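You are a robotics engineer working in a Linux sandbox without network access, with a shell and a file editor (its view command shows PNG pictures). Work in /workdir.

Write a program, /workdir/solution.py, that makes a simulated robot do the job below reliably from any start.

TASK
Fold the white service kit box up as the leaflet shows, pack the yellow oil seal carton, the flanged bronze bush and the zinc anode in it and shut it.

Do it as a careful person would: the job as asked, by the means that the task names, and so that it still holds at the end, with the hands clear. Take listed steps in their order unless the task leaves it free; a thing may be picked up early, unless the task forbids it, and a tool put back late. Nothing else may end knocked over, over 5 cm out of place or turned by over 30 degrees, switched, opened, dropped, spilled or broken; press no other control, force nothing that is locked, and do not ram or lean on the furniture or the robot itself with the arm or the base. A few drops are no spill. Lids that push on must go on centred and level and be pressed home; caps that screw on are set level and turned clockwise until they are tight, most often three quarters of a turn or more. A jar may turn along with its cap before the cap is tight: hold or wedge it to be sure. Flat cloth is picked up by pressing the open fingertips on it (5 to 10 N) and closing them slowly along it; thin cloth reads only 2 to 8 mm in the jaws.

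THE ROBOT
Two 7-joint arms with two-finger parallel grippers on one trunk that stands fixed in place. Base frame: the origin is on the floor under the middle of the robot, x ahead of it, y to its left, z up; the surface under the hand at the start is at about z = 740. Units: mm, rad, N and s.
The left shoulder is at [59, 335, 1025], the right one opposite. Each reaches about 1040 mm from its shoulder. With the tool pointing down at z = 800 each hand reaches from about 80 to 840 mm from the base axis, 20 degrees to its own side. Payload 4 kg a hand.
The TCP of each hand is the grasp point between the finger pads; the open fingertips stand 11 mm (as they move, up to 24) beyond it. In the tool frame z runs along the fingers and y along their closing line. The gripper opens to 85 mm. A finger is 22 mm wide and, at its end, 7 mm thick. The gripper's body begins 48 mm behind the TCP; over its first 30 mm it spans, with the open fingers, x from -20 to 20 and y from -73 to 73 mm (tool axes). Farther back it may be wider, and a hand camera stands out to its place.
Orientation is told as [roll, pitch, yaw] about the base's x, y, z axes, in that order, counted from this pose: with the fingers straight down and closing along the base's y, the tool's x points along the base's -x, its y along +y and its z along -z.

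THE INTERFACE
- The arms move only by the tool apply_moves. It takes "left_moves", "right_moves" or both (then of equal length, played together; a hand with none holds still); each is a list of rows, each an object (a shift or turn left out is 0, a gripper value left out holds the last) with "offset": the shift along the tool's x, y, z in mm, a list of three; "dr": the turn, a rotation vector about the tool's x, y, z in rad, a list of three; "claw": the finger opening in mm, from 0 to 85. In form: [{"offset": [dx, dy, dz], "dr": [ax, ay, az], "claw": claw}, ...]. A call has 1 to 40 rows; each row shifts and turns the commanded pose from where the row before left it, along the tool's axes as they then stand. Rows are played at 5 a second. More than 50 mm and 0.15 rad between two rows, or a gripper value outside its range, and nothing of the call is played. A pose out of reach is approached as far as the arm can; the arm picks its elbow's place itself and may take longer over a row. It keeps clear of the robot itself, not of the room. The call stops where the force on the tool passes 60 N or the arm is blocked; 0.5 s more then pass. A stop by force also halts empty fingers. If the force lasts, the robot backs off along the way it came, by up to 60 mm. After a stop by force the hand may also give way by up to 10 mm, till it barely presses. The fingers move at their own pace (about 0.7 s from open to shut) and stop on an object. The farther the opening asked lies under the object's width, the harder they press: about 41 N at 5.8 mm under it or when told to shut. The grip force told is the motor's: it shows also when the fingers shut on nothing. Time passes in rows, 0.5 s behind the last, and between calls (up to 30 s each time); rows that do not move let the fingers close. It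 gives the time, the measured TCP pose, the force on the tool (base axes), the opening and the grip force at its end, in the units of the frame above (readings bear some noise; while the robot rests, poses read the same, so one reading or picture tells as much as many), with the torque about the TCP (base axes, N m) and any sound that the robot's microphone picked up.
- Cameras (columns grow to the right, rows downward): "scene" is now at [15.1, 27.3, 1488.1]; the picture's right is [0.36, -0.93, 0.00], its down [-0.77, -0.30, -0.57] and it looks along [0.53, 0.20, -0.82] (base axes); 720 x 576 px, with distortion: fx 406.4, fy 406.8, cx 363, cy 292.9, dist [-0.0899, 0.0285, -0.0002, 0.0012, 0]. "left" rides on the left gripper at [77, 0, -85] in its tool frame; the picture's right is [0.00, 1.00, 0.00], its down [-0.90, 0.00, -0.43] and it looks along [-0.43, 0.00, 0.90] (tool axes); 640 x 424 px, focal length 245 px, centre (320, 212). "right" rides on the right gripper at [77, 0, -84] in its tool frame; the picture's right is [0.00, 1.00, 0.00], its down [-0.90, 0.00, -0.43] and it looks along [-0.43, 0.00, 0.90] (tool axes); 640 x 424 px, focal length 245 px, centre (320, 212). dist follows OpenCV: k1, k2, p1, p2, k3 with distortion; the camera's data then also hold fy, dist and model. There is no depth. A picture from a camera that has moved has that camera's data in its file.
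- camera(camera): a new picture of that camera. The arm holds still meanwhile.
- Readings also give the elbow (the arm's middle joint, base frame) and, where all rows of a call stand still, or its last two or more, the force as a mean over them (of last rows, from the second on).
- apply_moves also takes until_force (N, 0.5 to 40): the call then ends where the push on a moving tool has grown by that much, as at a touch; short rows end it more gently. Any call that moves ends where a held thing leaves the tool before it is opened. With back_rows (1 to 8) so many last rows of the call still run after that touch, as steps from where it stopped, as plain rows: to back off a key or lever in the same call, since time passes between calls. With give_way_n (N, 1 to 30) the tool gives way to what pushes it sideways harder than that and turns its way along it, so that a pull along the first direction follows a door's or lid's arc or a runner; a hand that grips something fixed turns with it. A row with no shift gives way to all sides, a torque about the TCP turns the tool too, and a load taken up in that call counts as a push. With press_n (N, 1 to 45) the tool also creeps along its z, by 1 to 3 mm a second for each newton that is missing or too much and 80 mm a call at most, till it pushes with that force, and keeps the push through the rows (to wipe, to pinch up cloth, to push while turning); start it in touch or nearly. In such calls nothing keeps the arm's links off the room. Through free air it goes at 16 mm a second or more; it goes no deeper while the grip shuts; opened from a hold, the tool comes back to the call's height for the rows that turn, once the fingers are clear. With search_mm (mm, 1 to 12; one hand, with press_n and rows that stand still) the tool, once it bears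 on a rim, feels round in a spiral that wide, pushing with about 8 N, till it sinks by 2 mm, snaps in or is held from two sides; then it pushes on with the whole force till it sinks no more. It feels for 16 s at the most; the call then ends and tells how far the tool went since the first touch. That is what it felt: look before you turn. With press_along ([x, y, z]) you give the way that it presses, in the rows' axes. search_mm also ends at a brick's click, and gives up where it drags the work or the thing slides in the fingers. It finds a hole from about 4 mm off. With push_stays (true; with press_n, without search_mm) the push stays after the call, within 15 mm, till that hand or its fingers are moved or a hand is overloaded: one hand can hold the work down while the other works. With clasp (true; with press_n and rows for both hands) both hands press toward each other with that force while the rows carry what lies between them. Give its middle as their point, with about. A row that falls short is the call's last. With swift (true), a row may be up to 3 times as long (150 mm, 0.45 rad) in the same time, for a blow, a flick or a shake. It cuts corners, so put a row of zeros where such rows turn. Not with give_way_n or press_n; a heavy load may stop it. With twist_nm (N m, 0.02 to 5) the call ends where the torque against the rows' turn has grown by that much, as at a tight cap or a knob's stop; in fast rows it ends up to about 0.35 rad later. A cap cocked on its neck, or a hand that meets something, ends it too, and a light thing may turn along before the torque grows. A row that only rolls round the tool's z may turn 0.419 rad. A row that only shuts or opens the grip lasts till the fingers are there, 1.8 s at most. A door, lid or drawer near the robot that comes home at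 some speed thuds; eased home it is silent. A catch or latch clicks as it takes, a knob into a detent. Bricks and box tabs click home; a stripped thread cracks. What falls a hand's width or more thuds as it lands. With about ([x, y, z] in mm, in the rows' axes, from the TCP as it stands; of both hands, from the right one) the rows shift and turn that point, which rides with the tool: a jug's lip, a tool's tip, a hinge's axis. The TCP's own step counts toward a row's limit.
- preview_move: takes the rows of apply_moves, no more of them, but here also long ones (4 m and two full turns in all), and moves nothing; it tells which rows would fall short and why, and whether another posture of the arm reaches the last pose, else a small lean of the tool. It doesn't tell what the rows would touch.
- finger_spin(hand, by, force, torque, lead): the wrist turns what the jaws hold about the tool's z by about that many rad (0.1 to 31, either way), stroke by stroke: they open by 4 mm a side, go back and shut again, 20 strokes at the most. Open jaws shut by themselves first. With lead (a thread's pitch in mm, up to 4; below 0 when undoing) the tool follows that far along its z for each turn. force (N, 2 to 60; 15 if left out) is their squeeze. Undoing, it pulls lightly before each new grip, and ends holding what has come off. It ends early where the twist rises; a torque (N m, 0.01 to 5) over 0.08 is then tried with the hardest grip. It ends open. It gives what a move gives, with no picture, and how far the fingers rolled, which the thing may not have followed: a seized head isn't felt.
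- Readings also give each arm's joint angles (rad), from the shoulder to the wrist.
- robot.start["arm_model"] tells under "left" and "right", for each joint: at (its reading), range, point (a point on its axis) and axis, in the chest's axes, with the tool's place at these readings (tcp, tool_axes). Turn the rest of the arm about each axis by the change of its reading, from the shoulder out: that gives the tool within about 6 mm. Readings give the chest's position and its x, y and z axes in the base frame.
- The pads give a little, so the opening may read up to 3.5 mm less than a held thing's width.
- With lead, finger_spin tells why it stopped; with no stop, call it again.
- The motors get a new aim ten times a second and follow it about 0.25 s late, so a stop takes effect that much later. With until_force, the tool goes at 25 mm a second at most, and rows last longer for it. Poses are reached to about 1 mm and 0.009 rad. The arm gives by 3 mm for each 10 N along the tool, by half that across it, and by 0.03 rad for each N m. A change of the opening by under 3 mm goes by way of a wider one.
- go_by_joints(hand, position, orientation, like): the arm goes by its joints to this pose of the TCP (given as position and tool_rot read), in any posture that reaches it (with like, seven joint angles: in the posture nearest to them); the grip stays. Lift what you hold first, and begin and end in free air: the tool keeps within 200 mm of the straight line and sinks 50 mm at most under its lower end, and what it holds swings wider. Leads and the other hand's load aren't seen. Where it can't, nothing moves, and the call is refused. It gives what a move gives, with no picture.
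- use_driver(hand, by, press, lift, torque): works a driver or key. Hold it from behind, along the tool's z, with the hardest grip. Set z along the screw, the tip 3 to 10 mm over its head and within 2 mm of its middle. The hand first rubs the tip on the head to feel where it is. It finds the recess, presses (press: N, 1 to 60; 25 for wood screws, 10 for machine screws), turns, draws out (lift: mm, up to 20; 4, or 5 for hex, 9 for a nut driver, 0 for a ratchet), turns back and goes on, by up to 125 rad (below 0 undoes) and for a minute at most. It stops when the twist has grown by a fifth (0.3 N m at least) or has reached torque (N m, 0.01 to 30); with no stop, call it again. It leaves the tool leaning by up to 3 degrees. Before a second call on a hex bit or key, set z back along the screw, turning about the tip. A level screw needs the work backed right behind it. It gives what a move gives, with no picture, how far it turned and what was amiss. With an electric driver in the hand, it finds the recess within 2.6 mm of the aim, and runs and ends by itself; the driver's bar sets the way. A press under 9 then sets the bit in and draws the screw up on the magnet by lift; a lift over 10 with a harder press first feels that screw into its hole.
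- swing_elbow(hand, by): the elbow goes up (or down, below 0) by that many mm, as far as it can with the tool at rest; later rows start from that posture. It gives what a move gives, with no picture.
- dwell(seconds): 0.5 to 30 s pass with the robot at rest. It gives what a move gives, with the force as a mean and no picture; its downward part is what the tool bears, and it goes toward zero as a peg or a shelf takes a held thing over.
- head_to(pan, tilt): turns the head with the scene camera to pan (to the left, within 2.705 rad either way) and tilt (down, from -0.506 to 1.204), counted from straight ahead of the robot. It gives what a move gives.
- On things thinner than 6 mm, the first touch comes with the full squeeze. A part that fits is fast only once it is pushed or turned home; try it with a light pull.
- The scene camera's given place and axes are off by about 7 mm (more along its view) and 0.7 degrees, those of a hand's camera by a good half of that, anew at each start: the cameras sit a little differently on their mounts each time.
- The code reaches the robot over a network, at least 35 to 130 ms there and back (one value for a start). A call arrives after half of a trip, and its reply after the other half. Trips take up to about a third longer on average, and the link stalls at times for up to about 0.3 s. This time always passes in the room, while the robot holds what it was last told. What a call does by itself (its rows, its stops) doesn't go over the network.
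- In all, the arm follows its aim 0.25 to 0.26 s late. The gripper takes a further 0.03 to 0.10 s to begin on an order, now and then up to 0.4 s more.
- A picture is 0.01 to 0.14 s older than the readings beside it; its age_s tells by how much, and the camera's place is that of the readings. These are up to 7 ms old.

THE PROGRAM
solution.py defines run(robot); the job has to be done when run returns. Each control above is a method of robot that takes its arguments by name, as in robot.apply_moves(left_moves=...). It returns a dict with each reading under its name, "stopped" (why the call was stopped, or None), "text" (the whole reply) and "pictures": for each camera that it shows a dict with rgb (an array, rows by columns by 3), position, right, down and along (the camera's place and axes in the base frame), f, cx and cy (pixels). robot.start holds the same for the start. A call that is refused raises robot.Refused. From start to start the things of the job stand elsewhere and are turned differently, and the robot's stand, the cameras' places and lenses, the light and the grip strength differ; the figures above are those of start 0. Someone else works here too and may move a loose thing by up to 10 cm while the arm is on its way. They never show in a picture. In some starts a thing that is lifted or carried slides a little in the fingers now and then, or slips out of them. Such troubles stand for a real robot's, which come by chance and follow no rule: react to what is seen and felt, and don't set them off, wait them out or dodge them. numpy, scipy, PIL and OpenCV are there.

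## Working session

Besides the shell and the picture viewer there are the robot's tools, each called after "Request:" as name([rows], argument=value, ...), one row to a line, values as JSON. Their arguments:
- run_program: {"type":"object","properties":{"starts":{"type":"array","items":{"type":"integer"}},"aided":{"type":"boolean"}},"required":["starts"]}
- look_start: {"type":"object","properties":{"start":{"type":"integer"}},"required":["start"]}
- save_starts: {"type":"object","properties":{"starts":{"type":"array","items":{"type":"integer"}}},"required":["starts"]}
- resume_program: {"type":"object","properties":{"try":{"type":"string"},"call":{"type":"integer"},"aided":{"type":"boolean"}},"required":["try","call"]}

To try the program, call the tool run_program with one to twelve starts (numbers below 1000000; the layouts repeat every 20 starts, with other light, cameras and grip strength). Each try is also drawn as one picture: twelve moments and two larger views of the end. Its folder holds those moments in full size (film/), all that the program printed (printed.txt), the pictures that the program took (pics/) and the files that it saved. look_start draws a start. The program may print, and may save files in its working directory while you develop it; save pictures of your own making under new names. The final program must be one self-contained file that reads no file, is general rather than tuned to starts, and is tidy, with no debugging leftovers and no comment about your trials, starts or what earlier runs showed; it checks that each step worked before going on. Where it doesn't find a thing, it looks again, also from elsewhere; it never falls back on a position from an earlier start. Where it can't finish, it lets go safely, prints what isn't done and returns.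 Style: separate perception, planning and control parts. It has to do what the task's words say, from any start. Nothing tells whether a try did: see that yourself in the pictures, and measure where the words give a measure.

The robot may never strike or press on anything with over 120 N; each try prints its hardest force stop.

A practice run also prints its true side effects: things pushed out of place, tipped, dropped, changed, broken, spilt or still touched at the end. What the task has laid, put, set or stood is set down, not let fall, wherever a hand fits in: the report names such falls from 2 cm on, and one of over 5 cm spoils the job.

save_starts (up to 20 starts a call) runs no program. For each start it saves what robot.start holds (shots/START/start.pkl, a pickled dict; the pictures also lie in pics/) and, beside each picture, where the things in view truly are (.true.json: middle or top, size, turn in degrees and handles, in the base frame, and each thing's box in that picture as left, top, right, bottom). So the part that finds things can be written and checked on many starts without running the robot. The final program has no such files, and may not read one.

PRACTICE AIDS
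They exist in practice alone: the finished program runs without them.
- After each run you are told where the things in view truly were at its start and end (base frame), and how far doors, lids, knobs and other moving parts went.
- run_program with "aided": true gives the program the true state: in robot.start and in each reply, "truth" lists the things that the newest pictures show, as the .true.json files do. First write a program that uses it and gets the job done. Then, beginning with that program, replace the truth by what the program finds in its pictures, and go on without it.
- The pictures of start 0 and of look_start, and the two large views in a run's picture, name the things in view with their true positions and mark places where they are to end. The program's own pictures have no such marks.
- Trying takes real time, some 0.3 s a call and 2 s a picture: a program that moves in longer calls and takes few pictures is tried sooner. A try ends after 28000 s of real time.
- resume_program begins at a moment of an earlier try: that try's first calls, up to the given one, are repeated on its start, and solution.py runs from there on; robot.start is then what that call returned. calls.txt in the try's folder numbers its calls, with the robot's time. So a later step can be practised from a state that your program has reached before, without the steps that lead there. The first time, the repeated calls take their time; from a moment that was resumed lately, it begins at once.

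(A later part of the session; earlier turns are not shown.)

View /workdir/pics/m12.png

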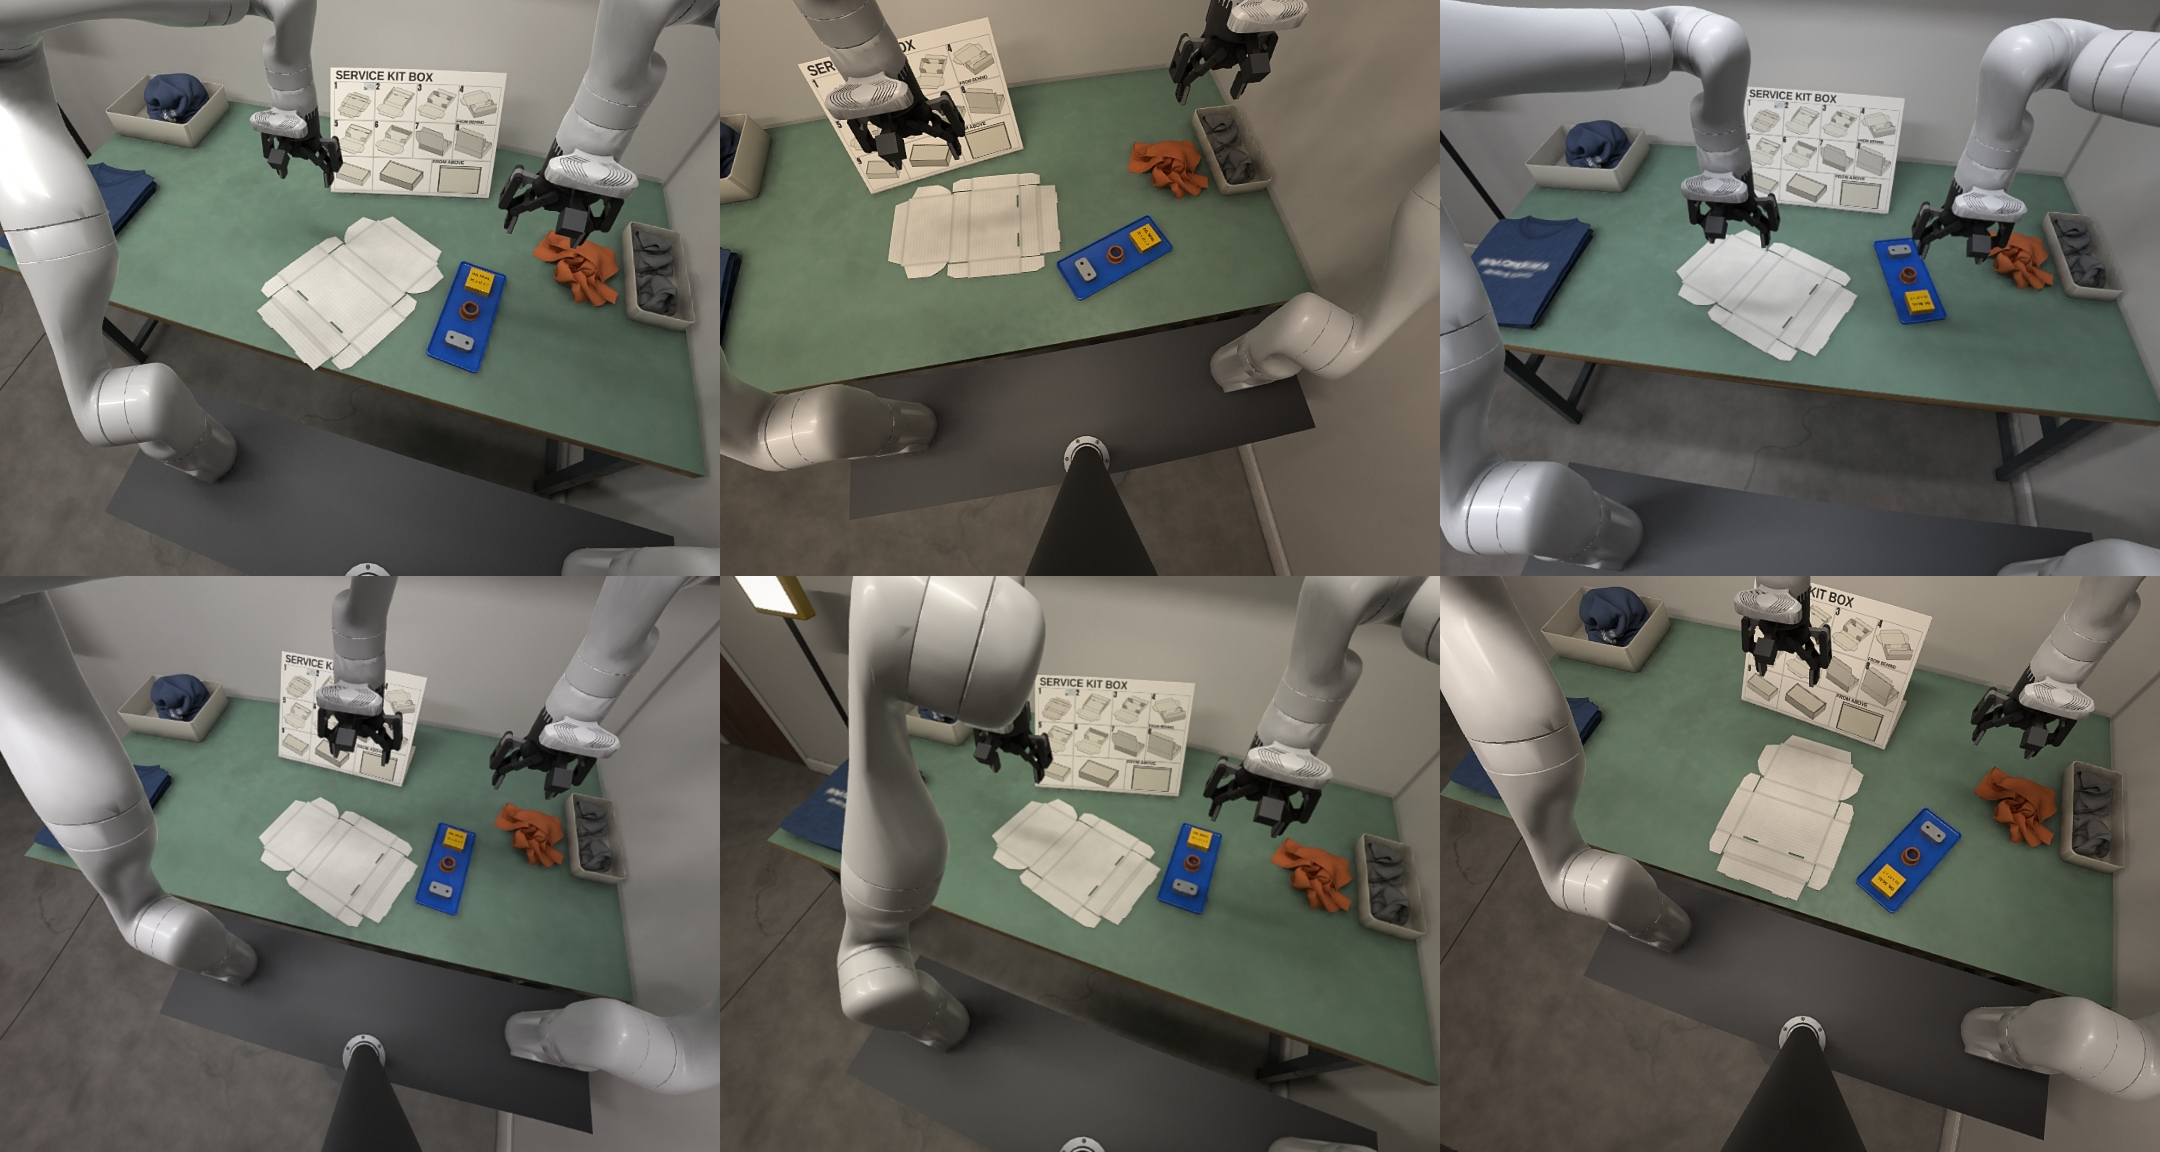

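```bash
mkdir -p /workdir/dev; cd /workdir; cat > dev/geo.py <<'E'
import numpy as np, cv2, json, pickle
def load_pic(base):
    d=json.load(open(base+'.json')); d={k:(np.array(v) if isinstance(v,list) else v) for k,v in d.items()}
    d['rgb']=cv2.imread(base+'.png')[:,:,::-1].copy(); return d
def KD(p):
    K=np.array([[p['f'],0,p['cx']],[0,p.get('fy',p['f']),p['cy']],[0,0,1.]]); D=np.array(p.get('dist',np.zeros(5)),float); return K,D
def Rc(p): return np.array([p['right'],p['down'],p['along']],float)
def proj(p,X):
    X=np.asarray(X,float).reshape(-1,3); c=(X-p['position'])@Rc(p).T
    K,D=KD(p); x=c[:,0]/c[:,2]; y=c[:,1]/c[:,2]; r2=x*x+y*y
    k=1+D[0]*r2+D[1]*r2*r2+D[4]*r2**3
    xd=x*k+2*D[2]*x*y+D[3]*(r2+2*x*x); yd=y*k+D[2]*(r2+2*y*y)+2*D[3]*x*y
    return np.stack([K[0,0]*xd+K[0,2],K[1,1]*yd+K[1,2]],1)
def back(p,uv,z):
    K,D=KD(p); n=cv2.undistortPoints(np.asarray(uv,float).reshape(-1,1,2),K,D).reshape(-1,2)
    d=np.c_[n,np.ones(len(n))]@Rc(p); return p['position']+d*((z-p['position'][2])/d[:,2])[:,None]
def ortho(p,O,ex,ey,W,H,res):
    u,v=np.meshgrid((np.arange(W)-W/2)*res,(np.arange(H)-H/2)*res)
    X=np.array(O,float)+u[...,None]*np.array(ex,float)+v[...,None]*np.array(ey,float)
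    m=proj(p,X).reshape(H,W,2).astype(np.float32)
    return cv2.remap(p['rgb'],m[...,0],m[...,1],cv2.INTER_CUBIC)
E
python3 -c "
import sys; sys.path.insert(0,'dev')
from geo import *
p=load_pic('shots/6/pics/000_scene')
print(back(p,[[420,167],[330,157]],740)); print(back(p,[[437,49],[277,34]],980)); print(back(p,[[437,49],[277,34]],1000))
print(back(p,[[100,329],[600,329],[550,103],[150,105]],740))
"
```

```text
[[ 774.45698246 -166.86178859  740.        ]
 [ 815.20388754   99.60788049  740.        ]]
[[ 953.86674548 -191.76829998  980.        ]
 [1031.64951136  236.23712302  980.        ]]
[[ 915.86325612 -184.05436997 1000.        ]
 [ 990.51718991  226.73442298 1000.        ]]
[[ 268.30732506  626.27371052  740.        ]
 [ 270.2235467  -556.63009273  740.        ]
 [1092.1437771  -644.85054221  740.        ]
 [1089.06491227  743.9556812   740.        ]]
```

```bash
cd /workdir; cat > dev/base0.py <<'E'
import numpy as np, cv2, json, pickle
from scipy.spatial.transform import Rotation as Rot
R0=np.diag([-1.,1.,-1.])
def rpy(r,p,y): return Rot.from_euler('xyz',[r,p,y]).as_matrix()@R0
class Bot:
    def __init__(s,robot):
        s.r=robot; s.last=robot.start
    def pose(s,h): return np.array(s.last[h+'_position'],float), rpy(*s.last[h+'_tool_rot'])
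    def rows(s,h,wps,step=40,ang=0.12):
        p,R=s.pose(h); rows=[]
        for (q,Q,c) in wps:
            q=np.array(q,float)
            rv=Rot.from_matrix(R.T@Q).as_rotvec(); n=max(1,int(np.ceil(max(np.linalg.norm(q-p)/step,np.linalg.norm(rv)/ang))))
            d=(q-p)/n
            for i in range(n):
                row={'offset':(R.T@d).tolist(),'dr':(rv/n).tolist()}
                if c is not None: row['claw']=c
                rows.append(row); R=R@Rot.from_rotvec(rv/n).as_matrix()
            p=q
        return rows
    def go(s,h,wps,step=40,ang=0.12,**kw):
        rows=s.rows(h,wps,step,ang)
        for i in range(0,len(rows),40):
            s.last=s.r.apply_moves(**{h+'_moves':rows[i:i+40]},**kw)
        print(h,s.last[h+'_position'],s.last[h+'_tool_rot'],s.last[h+'_force'],s.last[h+'_gripper_width'],s.last['stopped'],list(s.last.get('pictures',{})))
        return s.last
E
cat dev/base0.py > solution.py; cat >> solution.py <<'E'
def run(robot):
    b=Bot(robot)
    b.go('left',[([417,93+0,960],rpy(0,0,0),85)]); print(b.last['text']); r=robot.camera(camera='left'); print(r['text'], r.keys())
    for x,y in [(330,20),(330,170),(450,20),(450,170),(570,20),(570,170)]:
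        b.go('left',[([x+90,y,830],rpy(0,0.44,0),85)]); robot.camera(camera='left')
    b.go('left',[([600,60,950],rpy(0,-0.7,0),85)]); robot.camera(camera='left')
    for z,x in [(1010,790),(940,765),(880,740)]:
      for y in (110,30,-50,-110):
        b.go('left',[([x+0.19*y,y,z],rpy(0,-0.8,-0.19),85)]); robot.camera(camera='left')
E
```

```text
(no output)
```

Request:
run_program(starts=[6], aided=true)

```text
start 6: the program ran to its end; ended at 38 s after 40 calls; force stops 0; side effects: none; picture: runs/002_start6/film.png
truly, at the start (base frame, mm): white service kit box middle [417.0, 93.0, 741.0], turned -90.0 degrees; yellow oil seal carton middle [538.0, -120.0, 753.0], turned 86.0 degrees; white service kit box inside top [418.0, 93.0, 743.0], turned -90.0 degrees; flanged bronze bush middle [620.0, -126.0, 755.0], turned 86.0 degrees; zinc anode middle [700.0, -132.0, 753.0], turned 86.0 degrees; white service kit box left back ear middle [502.0, 215.0, 741.0], turned to 0.0 degrees (shut 90.0, open 0.0); white service kit box left lid wing middle [586.0, 205.0, 741.0], turned to 0.0 degrees (shut 90.0, open 0.0); white service kit box back wall middle [502.0, 92.0, 741.0], turned to -0.0 degrees (shut 90.0, open 0.0); white service kit box left side middle [417.0, 216.0, 741.0], turned to 0.0 degrees (shut 90.0, open 0.0); white service kit box lid middle [583.0, 92.0, 741.0], turned to -0.0 degrees (shut 90.0, open 0.0); white service kit box lid flap middle [659.0, 91.0, 741.0], turned to 0.0 degrees (shut 90.0, open 0.0); orange towel middle [680.0, -341.0, 761.0]; white service kit box left front ear middle [330.0, 217.0, 741.0], turned to -0.0 degrees (shut 90.0, open 0.0); white service kit box front wall middle [331.0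, 94.0, 741.0], turned to -0.0 degrees (shut 90.0, open 0.0); white service kit box right back ear middle [501.0, -30.0, 741.0], turned to 0.0 degrees (shut 90.0, open 0.0); white service kit box right lid wing middle [585.0, -21.0, 741.0], turned to 0.0 degrees (shut 90.0, open 0.0)
truly, at the end (base frame, mm): white service kit box middle [417.0, 93.0, 741.0], turned -90.0 degrees; yellow oil seal carton middle [538.0, -120.0, 753.0], turned 86.0 degrees; white service kit box inside top [418.0, 93.0, 743.0], turned -90.0 degrees; flanged bronze bush middle [620.0, -126.0, 755.0], turned 86.0 degrees; zinc anode middle [700.0, -132.0, 753.0], turned 86.0 degrees; blue picking tray middle [620.0, -126.0, 745.0], turned 86.0 degrees; white service kit box right lid wing middle [585.0, -21.0, 741.0], turned to 0.0 degrees (shut 90.0, open 0.0); leaflet middle [905.0, 40.0, 873.0], turned -100.0 degrees; white service kit box lid flap middle [659.0, 91.0, 741.0], turned to 0.0 degrees (shut 90.0, open 0.0); orange towel middle [680.0, -341.0, 761.0]; white service kit box right back ear middle [501.0, -30.0, 741.0], turned to 0.0 degrees (shut 90.0, open 0.0); white service kit box lid middle [583.0, 92.0, 741.0], turned to -0.0 degrees (shut 90.0, open 0.0); white service kit box back wall middle [502.0, 92.0, 741.0], turned to -0.0 degrees (shut 90.0, open 0.0); white service kit box right side middle [416.0, -30.0, 741.0], turned to 0.0 degrees (shut 90.0, open 0.0); white service kit box left lid wing middle [586.0, 205.0, 741.0], turned to 0.0 degrees (shut 90.0, open 0.0); grey boot sock middle [647.0, -503.0, 769.0]
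truly, parts that move: white service kit box left back ear turns from 90 (shut) to 0 (open) degrees: 0 at the start, 0 to 0 on the way, 0 at the end; white service kit box left lid wing turns from 90 (shut) to 0 (open) degrees: 0 at the start, 0 to 0 on the way, 0 at the end; white service kit box back wall turns from 90 (shut) to 0 (open) degrees: -0 at the start, -0 to -0 on the way, -0 at the end; white service kit box left side turns from 90 (shut) to 0 (open) degrees: 0 at the start, 0 to 0 on the way, 0 at the end; white service kit box lid turns from 90 (shut) to 0 (open) degrees: -0 at the start, -0 to -0 on the way, -0 at the end; white service kit box lid flap turns from 90 (shut) to 0 (open) degrees: 0 at the start, 0 to 0 on the way, 0 at the end; white service kit box left front ear turns from 90 (shut) to 0 (open) degrees: -0 at the start, -0 to -0 on the way, -0 at the end; white service kit box front wall turns from 90 (shut) to 0 (open) degrees: -0 at the start, -0 to -0 on the way, -0 at the end
left [416.6, 92.7, 960.8] [0.003, -0.002, 0.0] [-0.1, 0.2, 0.1] 85.1 None []
t: 1.4
left_position: [416.6, 92.7, 960.8]
left_tool_rot: [0.003, -0.002, 0.0]
left_force: [-0.1, 0.2, 0.1]
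left_wrist_torque: [-0.02, 0.0, 0.02]
left_gripper_width: 85.1
left_grasp_force: 0.1
left_joint angles: [0.134, 0.447, -0.651, 1.676, 0.3, 1.121, 2.271]
left_elbow: [236.7, 312.6, 1406.6]
right_position: [513.2, -282.3, 1041.5]
right_tool_rot: [0.0, 0.0, 0.0]
right_force: [-0.3, -0.2, 0.0]
right_wrist_torque: [0.0, -0.04, 0.01]
right_gripper_width: 85.2
right_grasp_force: 0.0
right_joint angles: [-0.524, 0.569, -1.08, 1.401, 0.499, 1.461, 2.601]
right_elbow: [250.0, -449.1, 1381.0]
left joints allow a turn about the tool's z of: [1.571, -6.283]
chest position: [0.0, -0.0, 1024.7]
chest axes: [[1.0, 0.0, 0.0], [0.0, 1.0, 0.0], [0.0, 0.0, 1.0]]
head pan, tilt: [0.0, 1.122]
taken dict_keys(['stopped', 'text', 'taken', 'truth', 'pictures'])
left [421.1, 20.0, 831.7] [0.0, 0.442, 0.0] [-0.2, 0.4, 0.6] 85.1 None []
left [418.5, 170.1, 827.8] [-0.002, 0.44, -0.002] [0.6, 0.0, -0.5] 85.1 None []
left [541.3, 21.1, 830.4] [-0.003, 0.44, -0.002] [0.9, -0.3, -0.4] 85.1 None []
left [539.1, 169.4, 829.7] [-0.007, 0.44, -0.002] [-0.6, 0.3, -0.4] 85.1 None []
left [612.5, 78.8, 828.4] [0.001, 0.44, 0.004] [0.1, -0.5, -0.1] 85.1 None []
left [614.2, 85.4, 828.1] [0.003, 0.442, 0.003] [-0.2, -0.2, -0.6] 85.1 None []
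left [600.5, 59.2, 950.7] [-0.004, -0.705, 0.003] [-0.5, -0.1, -0.1] 85.1 None []
left [811.5, 109.9, 1008.9] [0.003, -0.798, -0.194] [-0.1, -0.5, -1.0] 85.1 None []
left [795.8, 30.3, 1011.2] [0.003, -0.799, -0.194] [0.6, 0.5, -0.2] 85.1 None []
left [780.6, -49.5, 1009.5] [0.005, -0.798, -0.194] [-0.4, -0.9, -1.2] 85.1 None []
left [769.3, -109.4, 1010.4] [0.0, -0.798, -0.188] [-0.6, -0.5, -0.6] 85.1 None []
left [786.0, 106.1, 938.2] [-0.005, -0.803, -0.185] [-0.3, 0.9, -0.5] 85.1 None []
left [771.1, 33.1, 940.1] [0.003, -0.799, -0.192] [-0.3, 0.2, -0.2] 85.1 None []
left [754.9, -49.6, 940.6] [0.003, -0.799, -0.192] [0.6, 0.2, -1.0] 85.1 None []
left [744.5, -110.4, 941.3] [-0.009, -0.801, -0.181] [-0.9, -0.3, 0.6] 85.1 None []
left [759.6, 109.6, 879.6] [0.0, -0.799, -0.195] [-0.3, 0.8, 0.5] 85.1 None []
left [746.8, 30.9, 879.7] [0.004, -0.799, -0.196] [-0.6, 0.6, 0.5] 85.1 None []
left [731.5, -50.5, 878.9] [0.0, -0.799, -0.183] [0.1, -1.3, 0.9] 85.1 None []
left [720.5, -110.7, 881.0] [0.002, -0.799, -0.191] [0.0, 0.0, 0.1] 85.1 None []
```

```bash
cd /workdir; ls runs/002_start6 runs/002_start6/pics; head -5 runs/002_start6/calls.txt | cut -c1-300; python3 -c "
import cv2,numpy as np,glob
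f=sorted(glob.glob('runs/002_start6/pics/*left.png')); print(f)
ims=[cv2.imread(x)[::-1,::-1] for x in f[-12:]]
cv2.imwrite('pics/leaf.png',np.vstack([np.hstack(ims[i*4:i*4+4]) for i in range(3)]))
"
```

```text
runs/002_start6:
calls.txt
film
film.png
pics
printed.txt
solution.py

runs/002_start6/pics:
000_left.json
000_left.png
000_right.json
000_right.png
000_scene.json
000_scene.png
002_left.json
002_left.png
004_left.json
004_left.png
007_left.json
007_left.png
009_left.json
009_left.png
011_left.json
011_left.png
014_left.json
014_left.png
016_left.json
016_left.png
018_left.json
018_left.png
021_left.json
021_left.png
023_left.json
023_left.png
025_left.json
025_left.png
027_left.json
027_left.png
030_left.json
030_left.png
032_left.json
032_left.png
035_left.json
035_left.png
037_left.json
037_left.png
039_left.json
039_left.png
041_left.json
041_left.png
044_left.json
044_left.png
046_left.json
046_left.png
1 1.4 s apply_moves
2 1.5 s camera
3 3.7 s apply_moves
4 3.8 s camera
5 6.0 s apply_moves
['runs/002_start6/pics/000_left.png', 'runs/002_start6/pics/002_left.png', 'runs/002_start6/pics/004_left.png', 'runs/002_start6/pics/007_left.png', 'runs/002_start6/pics/009_left.png', 'runs/002_start6/pics/011_left.png', 'runs/002_start6/pics/014_left.png', 'runs/002_start6/pics/016_left.png', 'runs/002_start6/pics/018_left.png', 'runs/002_start6/pics/021_left.png', 'runs/002_start6/pics/023_left.png', 'runs/002_start6/pics/025_left.png', 'runs/002_start6/pics/027_left.png', 'runs/002_start6/pics/030_left.png', 'runs/002_start6/pics/032_left.png', 'runs/002_start6/pics/035_left.png', 'runs/002_start6/pics/037_left.png', 'runs/002_start6/pics/039_left.png', 'runs/002_start6/pics/041_left.png', 'runs/002_start6/pics/044_left.png', 'runs/002_start6/pics/046_left.png']
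```

View /workdir/pics/leaf.png

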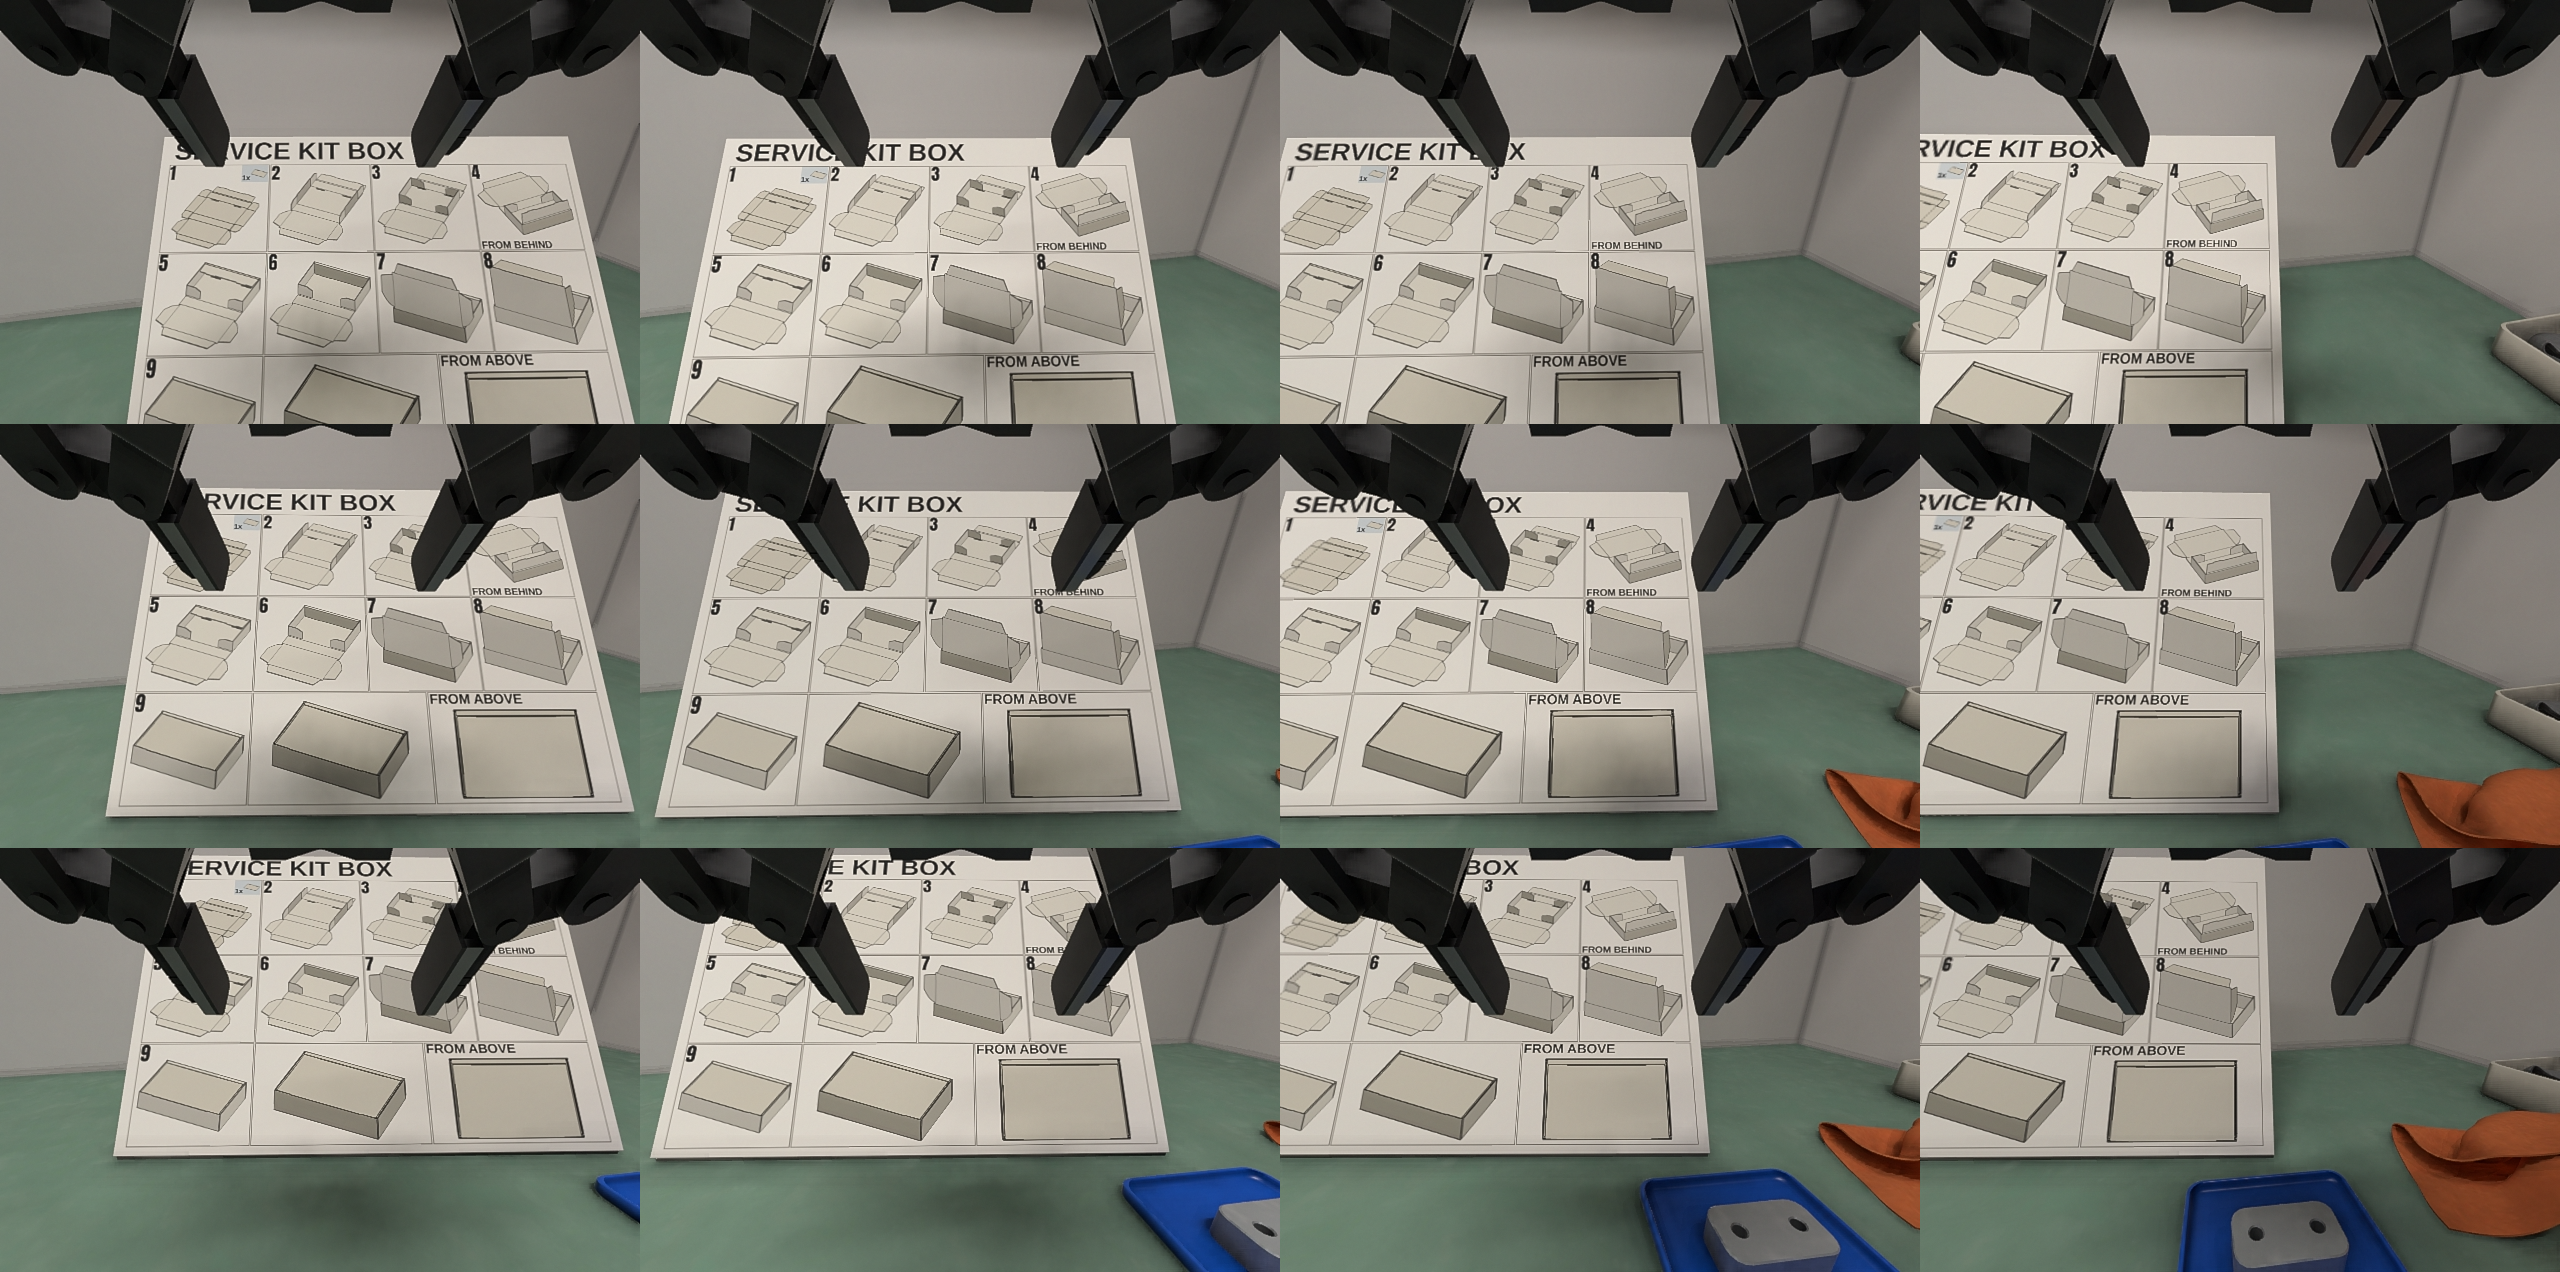

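```bash
cd /workdir; python3 -c "
import sys; sys.path.insert(0,'dev')
from geo import *
a=cv2.imread('runs/002_start6/pics/023_left.png')[::-1,::-1][160:355,50:520]
cv2.imwrite('pics/leaf2.png',cv2.resize(a,None,fx=3.4,fy=3.4,interpolation=cv2.INTER_CUBIC))
p=load_pic('runs/002_start6/pics/002_left')
cv2.imwrite('pics/o.png',ortho(p,[450,93,743],[0,-1,0],[-1,0,0],800,1100,0.45)[:,:,::-1])
"
```

```text
(no output)
```

View /workdir/pics/leaf2.png

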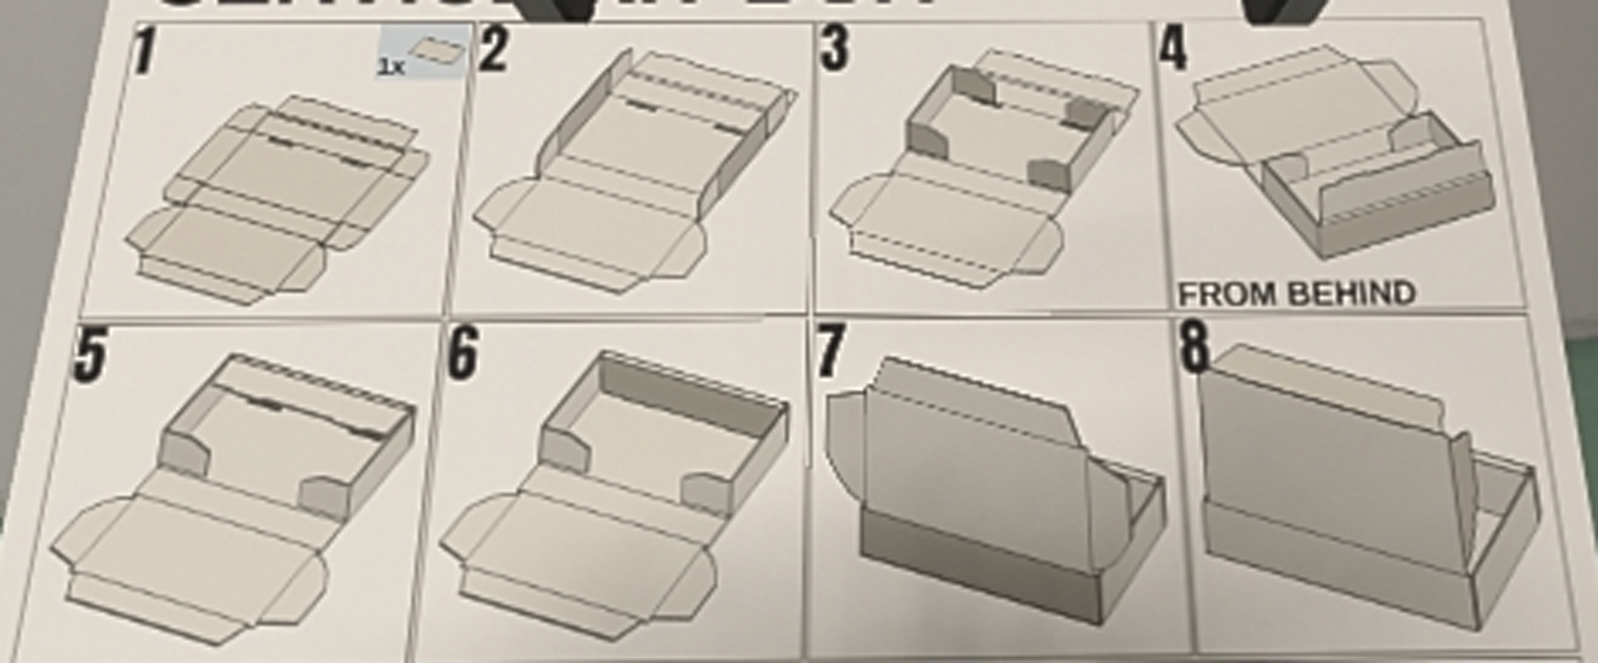

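View /workdir/pics/o.png

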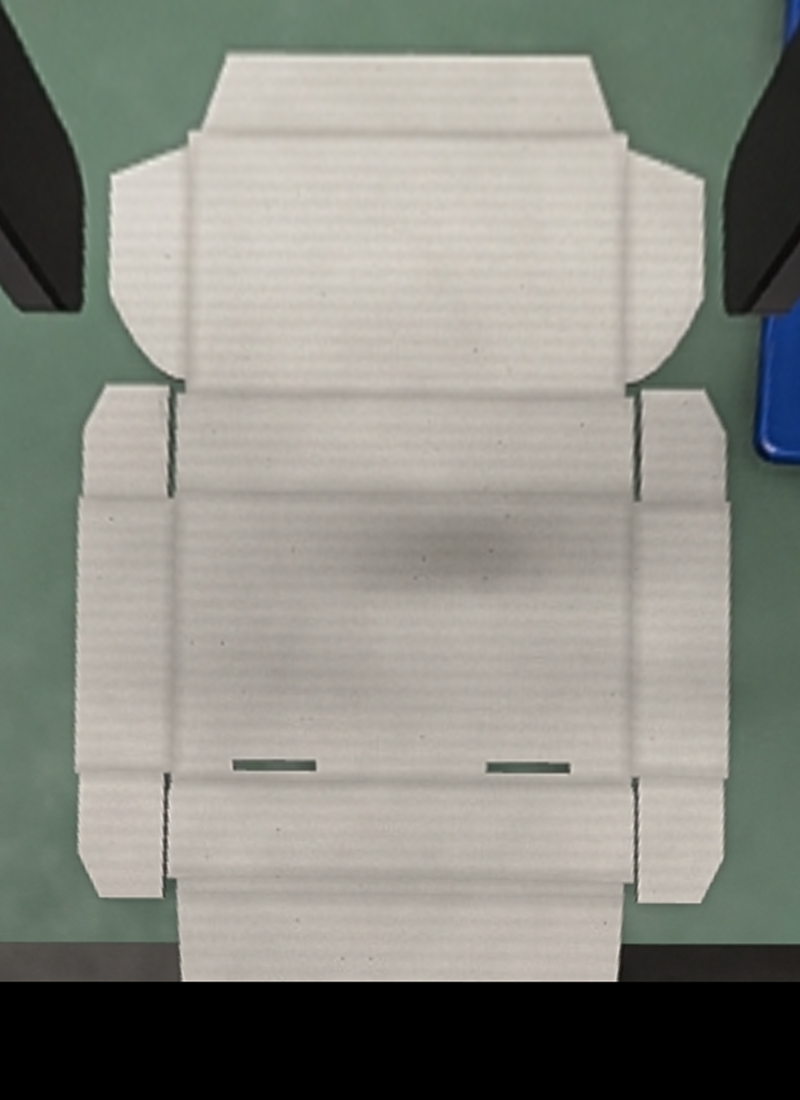

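```bash
cd /workdir; python3 -c "
import sys; sys.path.insert(0,'dev')
from geo import *
import collections
acc=collections.defaultdict(list)
for i in range(20):
    T={}
    for c in ['scene','left','right']:
        for t in json.load(open(f'shots/{i}/pics/000_{c}.true.json'))['things']: T[t['name']]=t
    b=T['white service kit box']; a=np.radians(b['yaw']+90); R=np.array([[np.cos(a),-np.sin(a),0],[np.sin(a),np.cos(a),0],[0,0,1]])
    for n,t in T.items():
        if 'pivot' in t:
            acc[n].append(np.r_[(np.array(t['pivot'])-b['centre'])@R,(np.array(t['centre'])-b['centre'])@R, (np.array(t['handles'][0])-b['centre'])@R if 'handles' in t else [0,0,0],t['shut_open']])
        if 'inside' in n: acc[n].append((np.array(t['top'])-b['centre'])@R)
for n,v in acc.items(): print(n,len(v),np.round(np.mean(v,0),1))
a=ortho(load_pic('runs/002_start6/pics/004_left'),[320,20,743],[0,-1,0],[-1,0,0],800,900,0.2)
b=ortho(load_pic('runs/002_start6/pics/011_left'),[500,170,743],[0,-1,0],[-1,0,0],800,900,0.2)
cv2.imwrite('pics/o.png',np.hstack([a,b])[:,:,::-1])
"
```

```text
white service kit box inside 20 [1.6 0.1 2. ]
white service kit box lid 15 [107.1  -0.2   0.  166.2  -0.4   0.    0.    0.    0.   90.    0. ]
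white service kit box back wall 20 [64.1  0.   0.  85.5 -0.2  0.   0.   0.   0.  90.   0. ]
white service kit box lid flap 10 [224.8  -0.8   0.  242.2  -0.8   0.  252.1  -0.9   0.   90.    0. ]
white service kit box left lid wing 15 [166.6  96.8   0.  169.3 112.5   0.  178.9 123.4   0.   90.    0. ]
white service kit box right lid wing 10 [ 165.8  -97.4    0.   168.8 -113.2    0.   178.2 -124.4    0.    90.
    0. ]
white service kit box left back ear 17 [ 60.9 123.8   0.   85.3 122.8   0.  103.3 113.9   0.   90.    0. ]
white service kit box right back ear 17 [  60.3 -123.7    0.    84.6 -122.9    0.   102.9 -119.     0.    90.
    0. ]
white service kit box left side 19 [  0.2 101.8   0.    0.2 123.3   0.    0.    0.    0.   90.    0. ]
white service kit box right side 17 [  -0.4 -101.5    0.    -0.4 -123.1    0.     0.     0.     0.    90.
    0. ]
white service kit box front wall 16 [-64.1   0.2   0.  -86.1   0.3   0.    0.    0.    0.   90.    0. ]
white service kit box left front ear 11 [ -60.5  124.1    0.   -87.7  123.1    0.  -108.6  114.6    0.    90.
    0. ]
white service kit box wall top 11 [-107.3    0.4    0.  -110.8    0.3    0.     0.     0.     0.    90.
    0. ]
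white service kit box inner wall 8 [-1.143e+02  3.000e-01  0.000e+00 -1.353e+02  1.000e-01  0.000e+00
 -1.482e+02  1.000e-01  0.000e+00  9.000e+01  0.000e+00]
white service kit box right front ear 6 [ -60.8 -123.7    0.   -87.8 -122.8    0.  -108.7 -119.     0.    90.
    0. ]
```

View /workdir/pics/o.png

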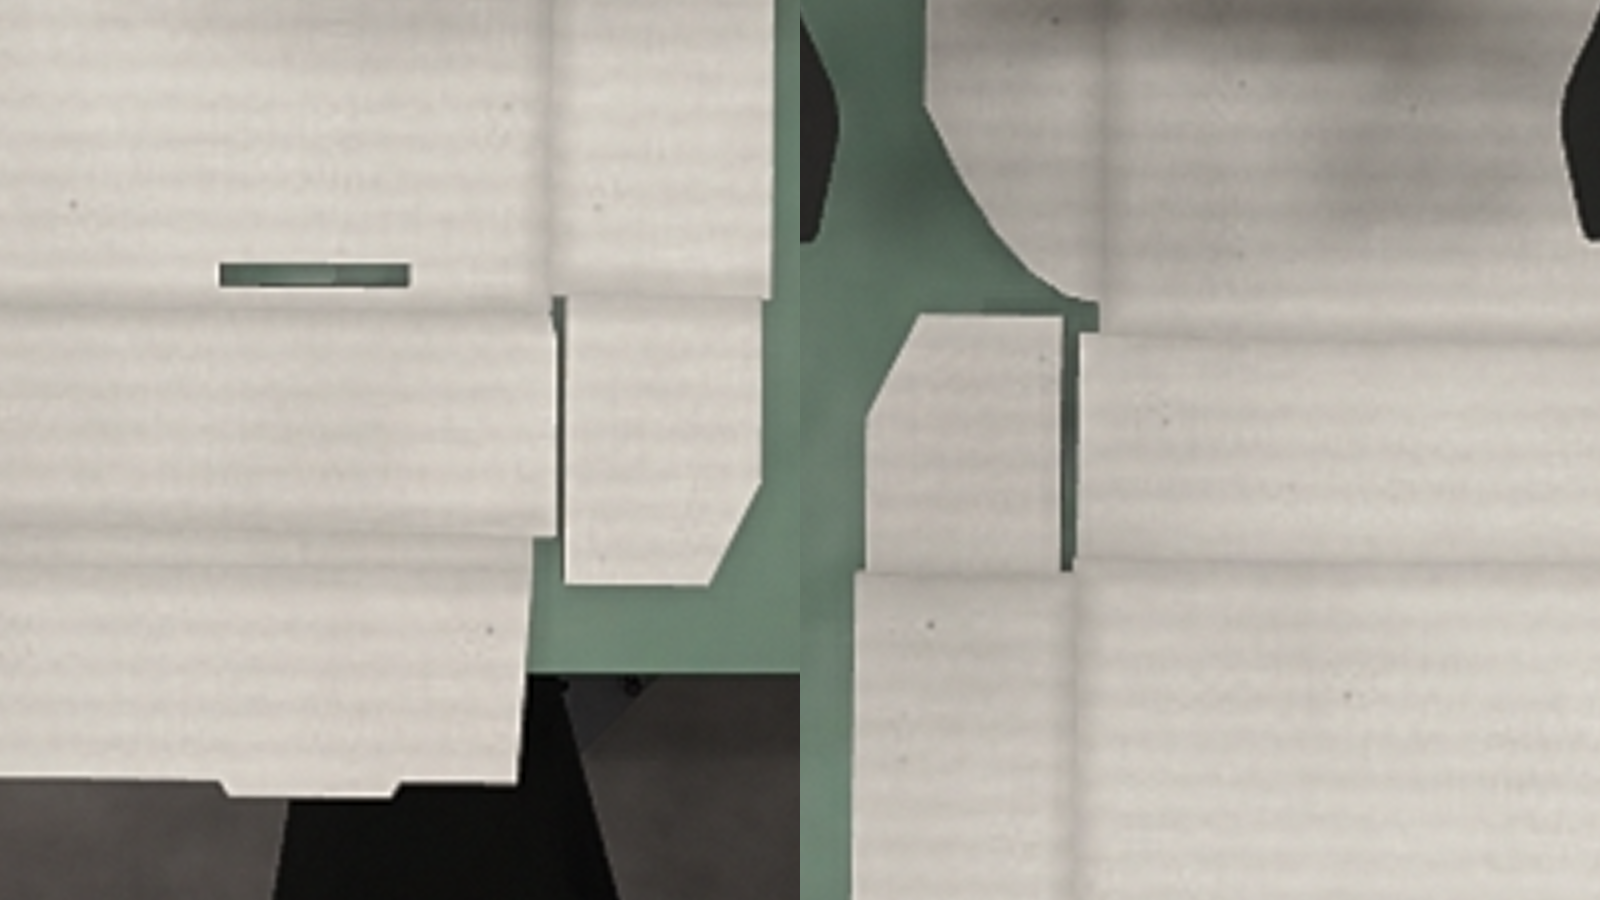

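```bash
cd /workdir; cat > dev/base1.py <<'E'
import numpy as np, cv2, json, pickle
from scipy.spatial.transform import Rotation as Rot
np.set_printoptions(precision=1,suppress=True,linewidth=200)
R0=np.diag([-1.,1.,-1.])
def rpy(r,p,y): return Rot.from_euler('xyz',[r,p,y]).as_matrix()@R0
def Rx(d): return Rot.from_euler('x',d,degrees=True).as_matrix()
def Ry(d): return Rot.from_euler('y',d,degrees=True).as_matrix()
def Rz(d): return Rot.from_euler('z',d,degrees=True).as_matrix()
def ext(w): return np.sqrt(57.5**2-(37-(85.4-w)/2)**2)-33
PFX='white service kit box'
class Bot:
    def __init__(s,robot):
        s.r=robot; s.last=robot.start; s.cmd={}; s.w={}; s.T={}
        s.O=np.zeros(3); s.B=np.eye(3)
        for h in ('left','right'): s.sync(h); s.w[h]=s.last[h+'_gripper_width']
        s.take(robot.start)
    def take(s,r):
        t=r.get('truth')
        if t is None: return
        if isinstance(t,dict): t=t.get('things',[])
        for x in t: s.T[x['name']]=x
        s.now={x['name'].replace(PFX,'').strip():x['now'] for x in t if 'now' in x}
    def frame(s):
        b=s.T[PFX]; s.O=np.array([b['centre'][0],b['centre'][1],740.]); s.B=Rz(b['yaw']+90)
        print('frame',s.O,b['yaw']+90,b['tilt'],b['centre'][2])
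    def sync(s,h): s.cmd[h]=s.pose(h)
    def pose(s,h): return np.array(s.last[h+'_position'],float), rpy(*s.last[h+'_tool_rot'])
    def tip(s,h):
        p,R=s.pose(h); return (p+R[:,2]*ext(max(0,s.last[h+'_gripper_width']))-s.O)@s.B
    def F(s,h): return np.array(s.last[h+'_force'])@s.B
    def P(s,q,Q=np.eye(3),w=0,off=(0,0,0)):
        """tip point q (box frame), Q turn from pointing down, w opening, off: point in the tool frame from the tips' middle"""
        R=s.B@Q@R0
        return (s.O+s.B@np.array(q,float)-R@(np.array([0,0,ext(w)])+np.array(off,float)),R,w)
    def go(s,left=None,right=None,step=40,ang=0.12,tag='',quiet=False,**kw):
        W={h:(w if isinstance(w,list) else [w]) for h,w in (('left',left),('right',right)) if w is not None}
        N=max(len(w) for w in W.values()); rows={h:[] for h in W}
        for k in range(N):
            n=1; seg={}
            for h,w in W.items():
                q,Q,c=w[min(k,len(w)-1)]; p,R=s.cmd[h]
                rv=Rot.from_matrix(R.T@Q).as_rotvec(); seg[h]=(q-p,rv,c)
                n=max(n,int(np.ceil(max(np.linalg.norm(q-p)/step,np.linalg.norm(rv)/ang)-1e-6)))
            for h,(d,rv,c) in seg.items():
                p,R=s.cmd[h]
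                for i in range(n):
                    row={'offset':(R.T@d/n).tolist(),'dr':(rv/n).tolist()}
                    if c is not None: row['claw']=float(c); s.w[h]=c
                    rows[h].append(row); R=R@Rot.from_rotvec(rv/n).as_matrix()
                s.cmd[h]=(p+d,R)
        n=len(next(iter(rows.values())))
        for i in range(0,n,40):
            s.last=s.r.apply_moves(**{h+'_moves':r[i:i+40] for h,r in rows.items()},**kw); s.take(s.last)
            if s.last['stopped']: break
        if not quiet: s.show(tag,W)
        if s.last['stopped'] or 'press_n' in kw:
            for h in W: s.sync(h)
        return s.last
    def show(s,tag,W=('left','right')):
        o=f"{tag} t={s.last['t']}"
        for h in W: o+=f" | {h[0]} tip{s.tip(h)} err{(s.pose(h)[0]-s.cmd[h][0])@s.B} F{s.F(h)} w{s.last[h+'_gripper_width']}"
        ex=[l for l in s.last['text'].split('\n') if not l.startswith(('left','right','t:','chest','head'))]
        print(o,s.last['stopped'] or '',ex or '')
    def cam(s,*cs):
        for c in cs:
            r=s.r.camera(camera=c); s.take(r)
        return r
    def ang(s,tag=''): print('   ',tag,' '.join(f"{k}={v:.0f}" for k,v in sorted(s.now.items()) if abs(v)>=0.5), '| box',s.T[PFX]['centre'],s.T[PFX]['yaw']+90,s.T[PFX]['tilt'])
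E
cat dev/base1.py > solution.py; cat >> solution.py <<'E'
def run(robot):
    b=Bot(robot); P=b.P
    print(type(robot.start['truth']))
    b.frame()
    # hold with left
    b.go(left=P([0,60,120],Rx(15)@Rz(90)),right=P([0,-160,120],Rz(0)),tag='above')
    b.go(left=P([0,60,15],Rx(15)@Rz(90)),right=P([0,-160,15]),tag='near')
    b.go(right=P([0,-160,-8]),step=2,until_force=3,tag='touch table')
    b.go(right=P([0,-160,8]),tag='up')
    for z in (3,2,1,0,-1,-2): b.go(right=P([0,-160,z]),tag=f'z{z}')
    b.go(right=P([0,-160,0.7]),tag='up')
    for z in (8,6,5,4,3,2,1,0): b.go(left=P([0,60,z],Rx(15)@Rz(90)),tag=f'lz{z}')
    b.cam('scene','right')
    for v in (-155,-153,-152,-151,-150): b.go(right=P([0,v,0.7]),tag=f'v{v}')
    for a in range(5,91,8):
        r=42; t=np.radians(a)
        b.go(right=P([0,-101.6-7-r*np.cos(t),0.7+r*np.sin(t)*0.9]),step=3,tag=f'a{a}'); b.ang()
    b.cam('scene','right'); b.ang()
    b.go(right=P([0,-160,45]),step=5); b.ang(); b.cam('scene','right'); b.ang()
E
```

```text
(no output)
```

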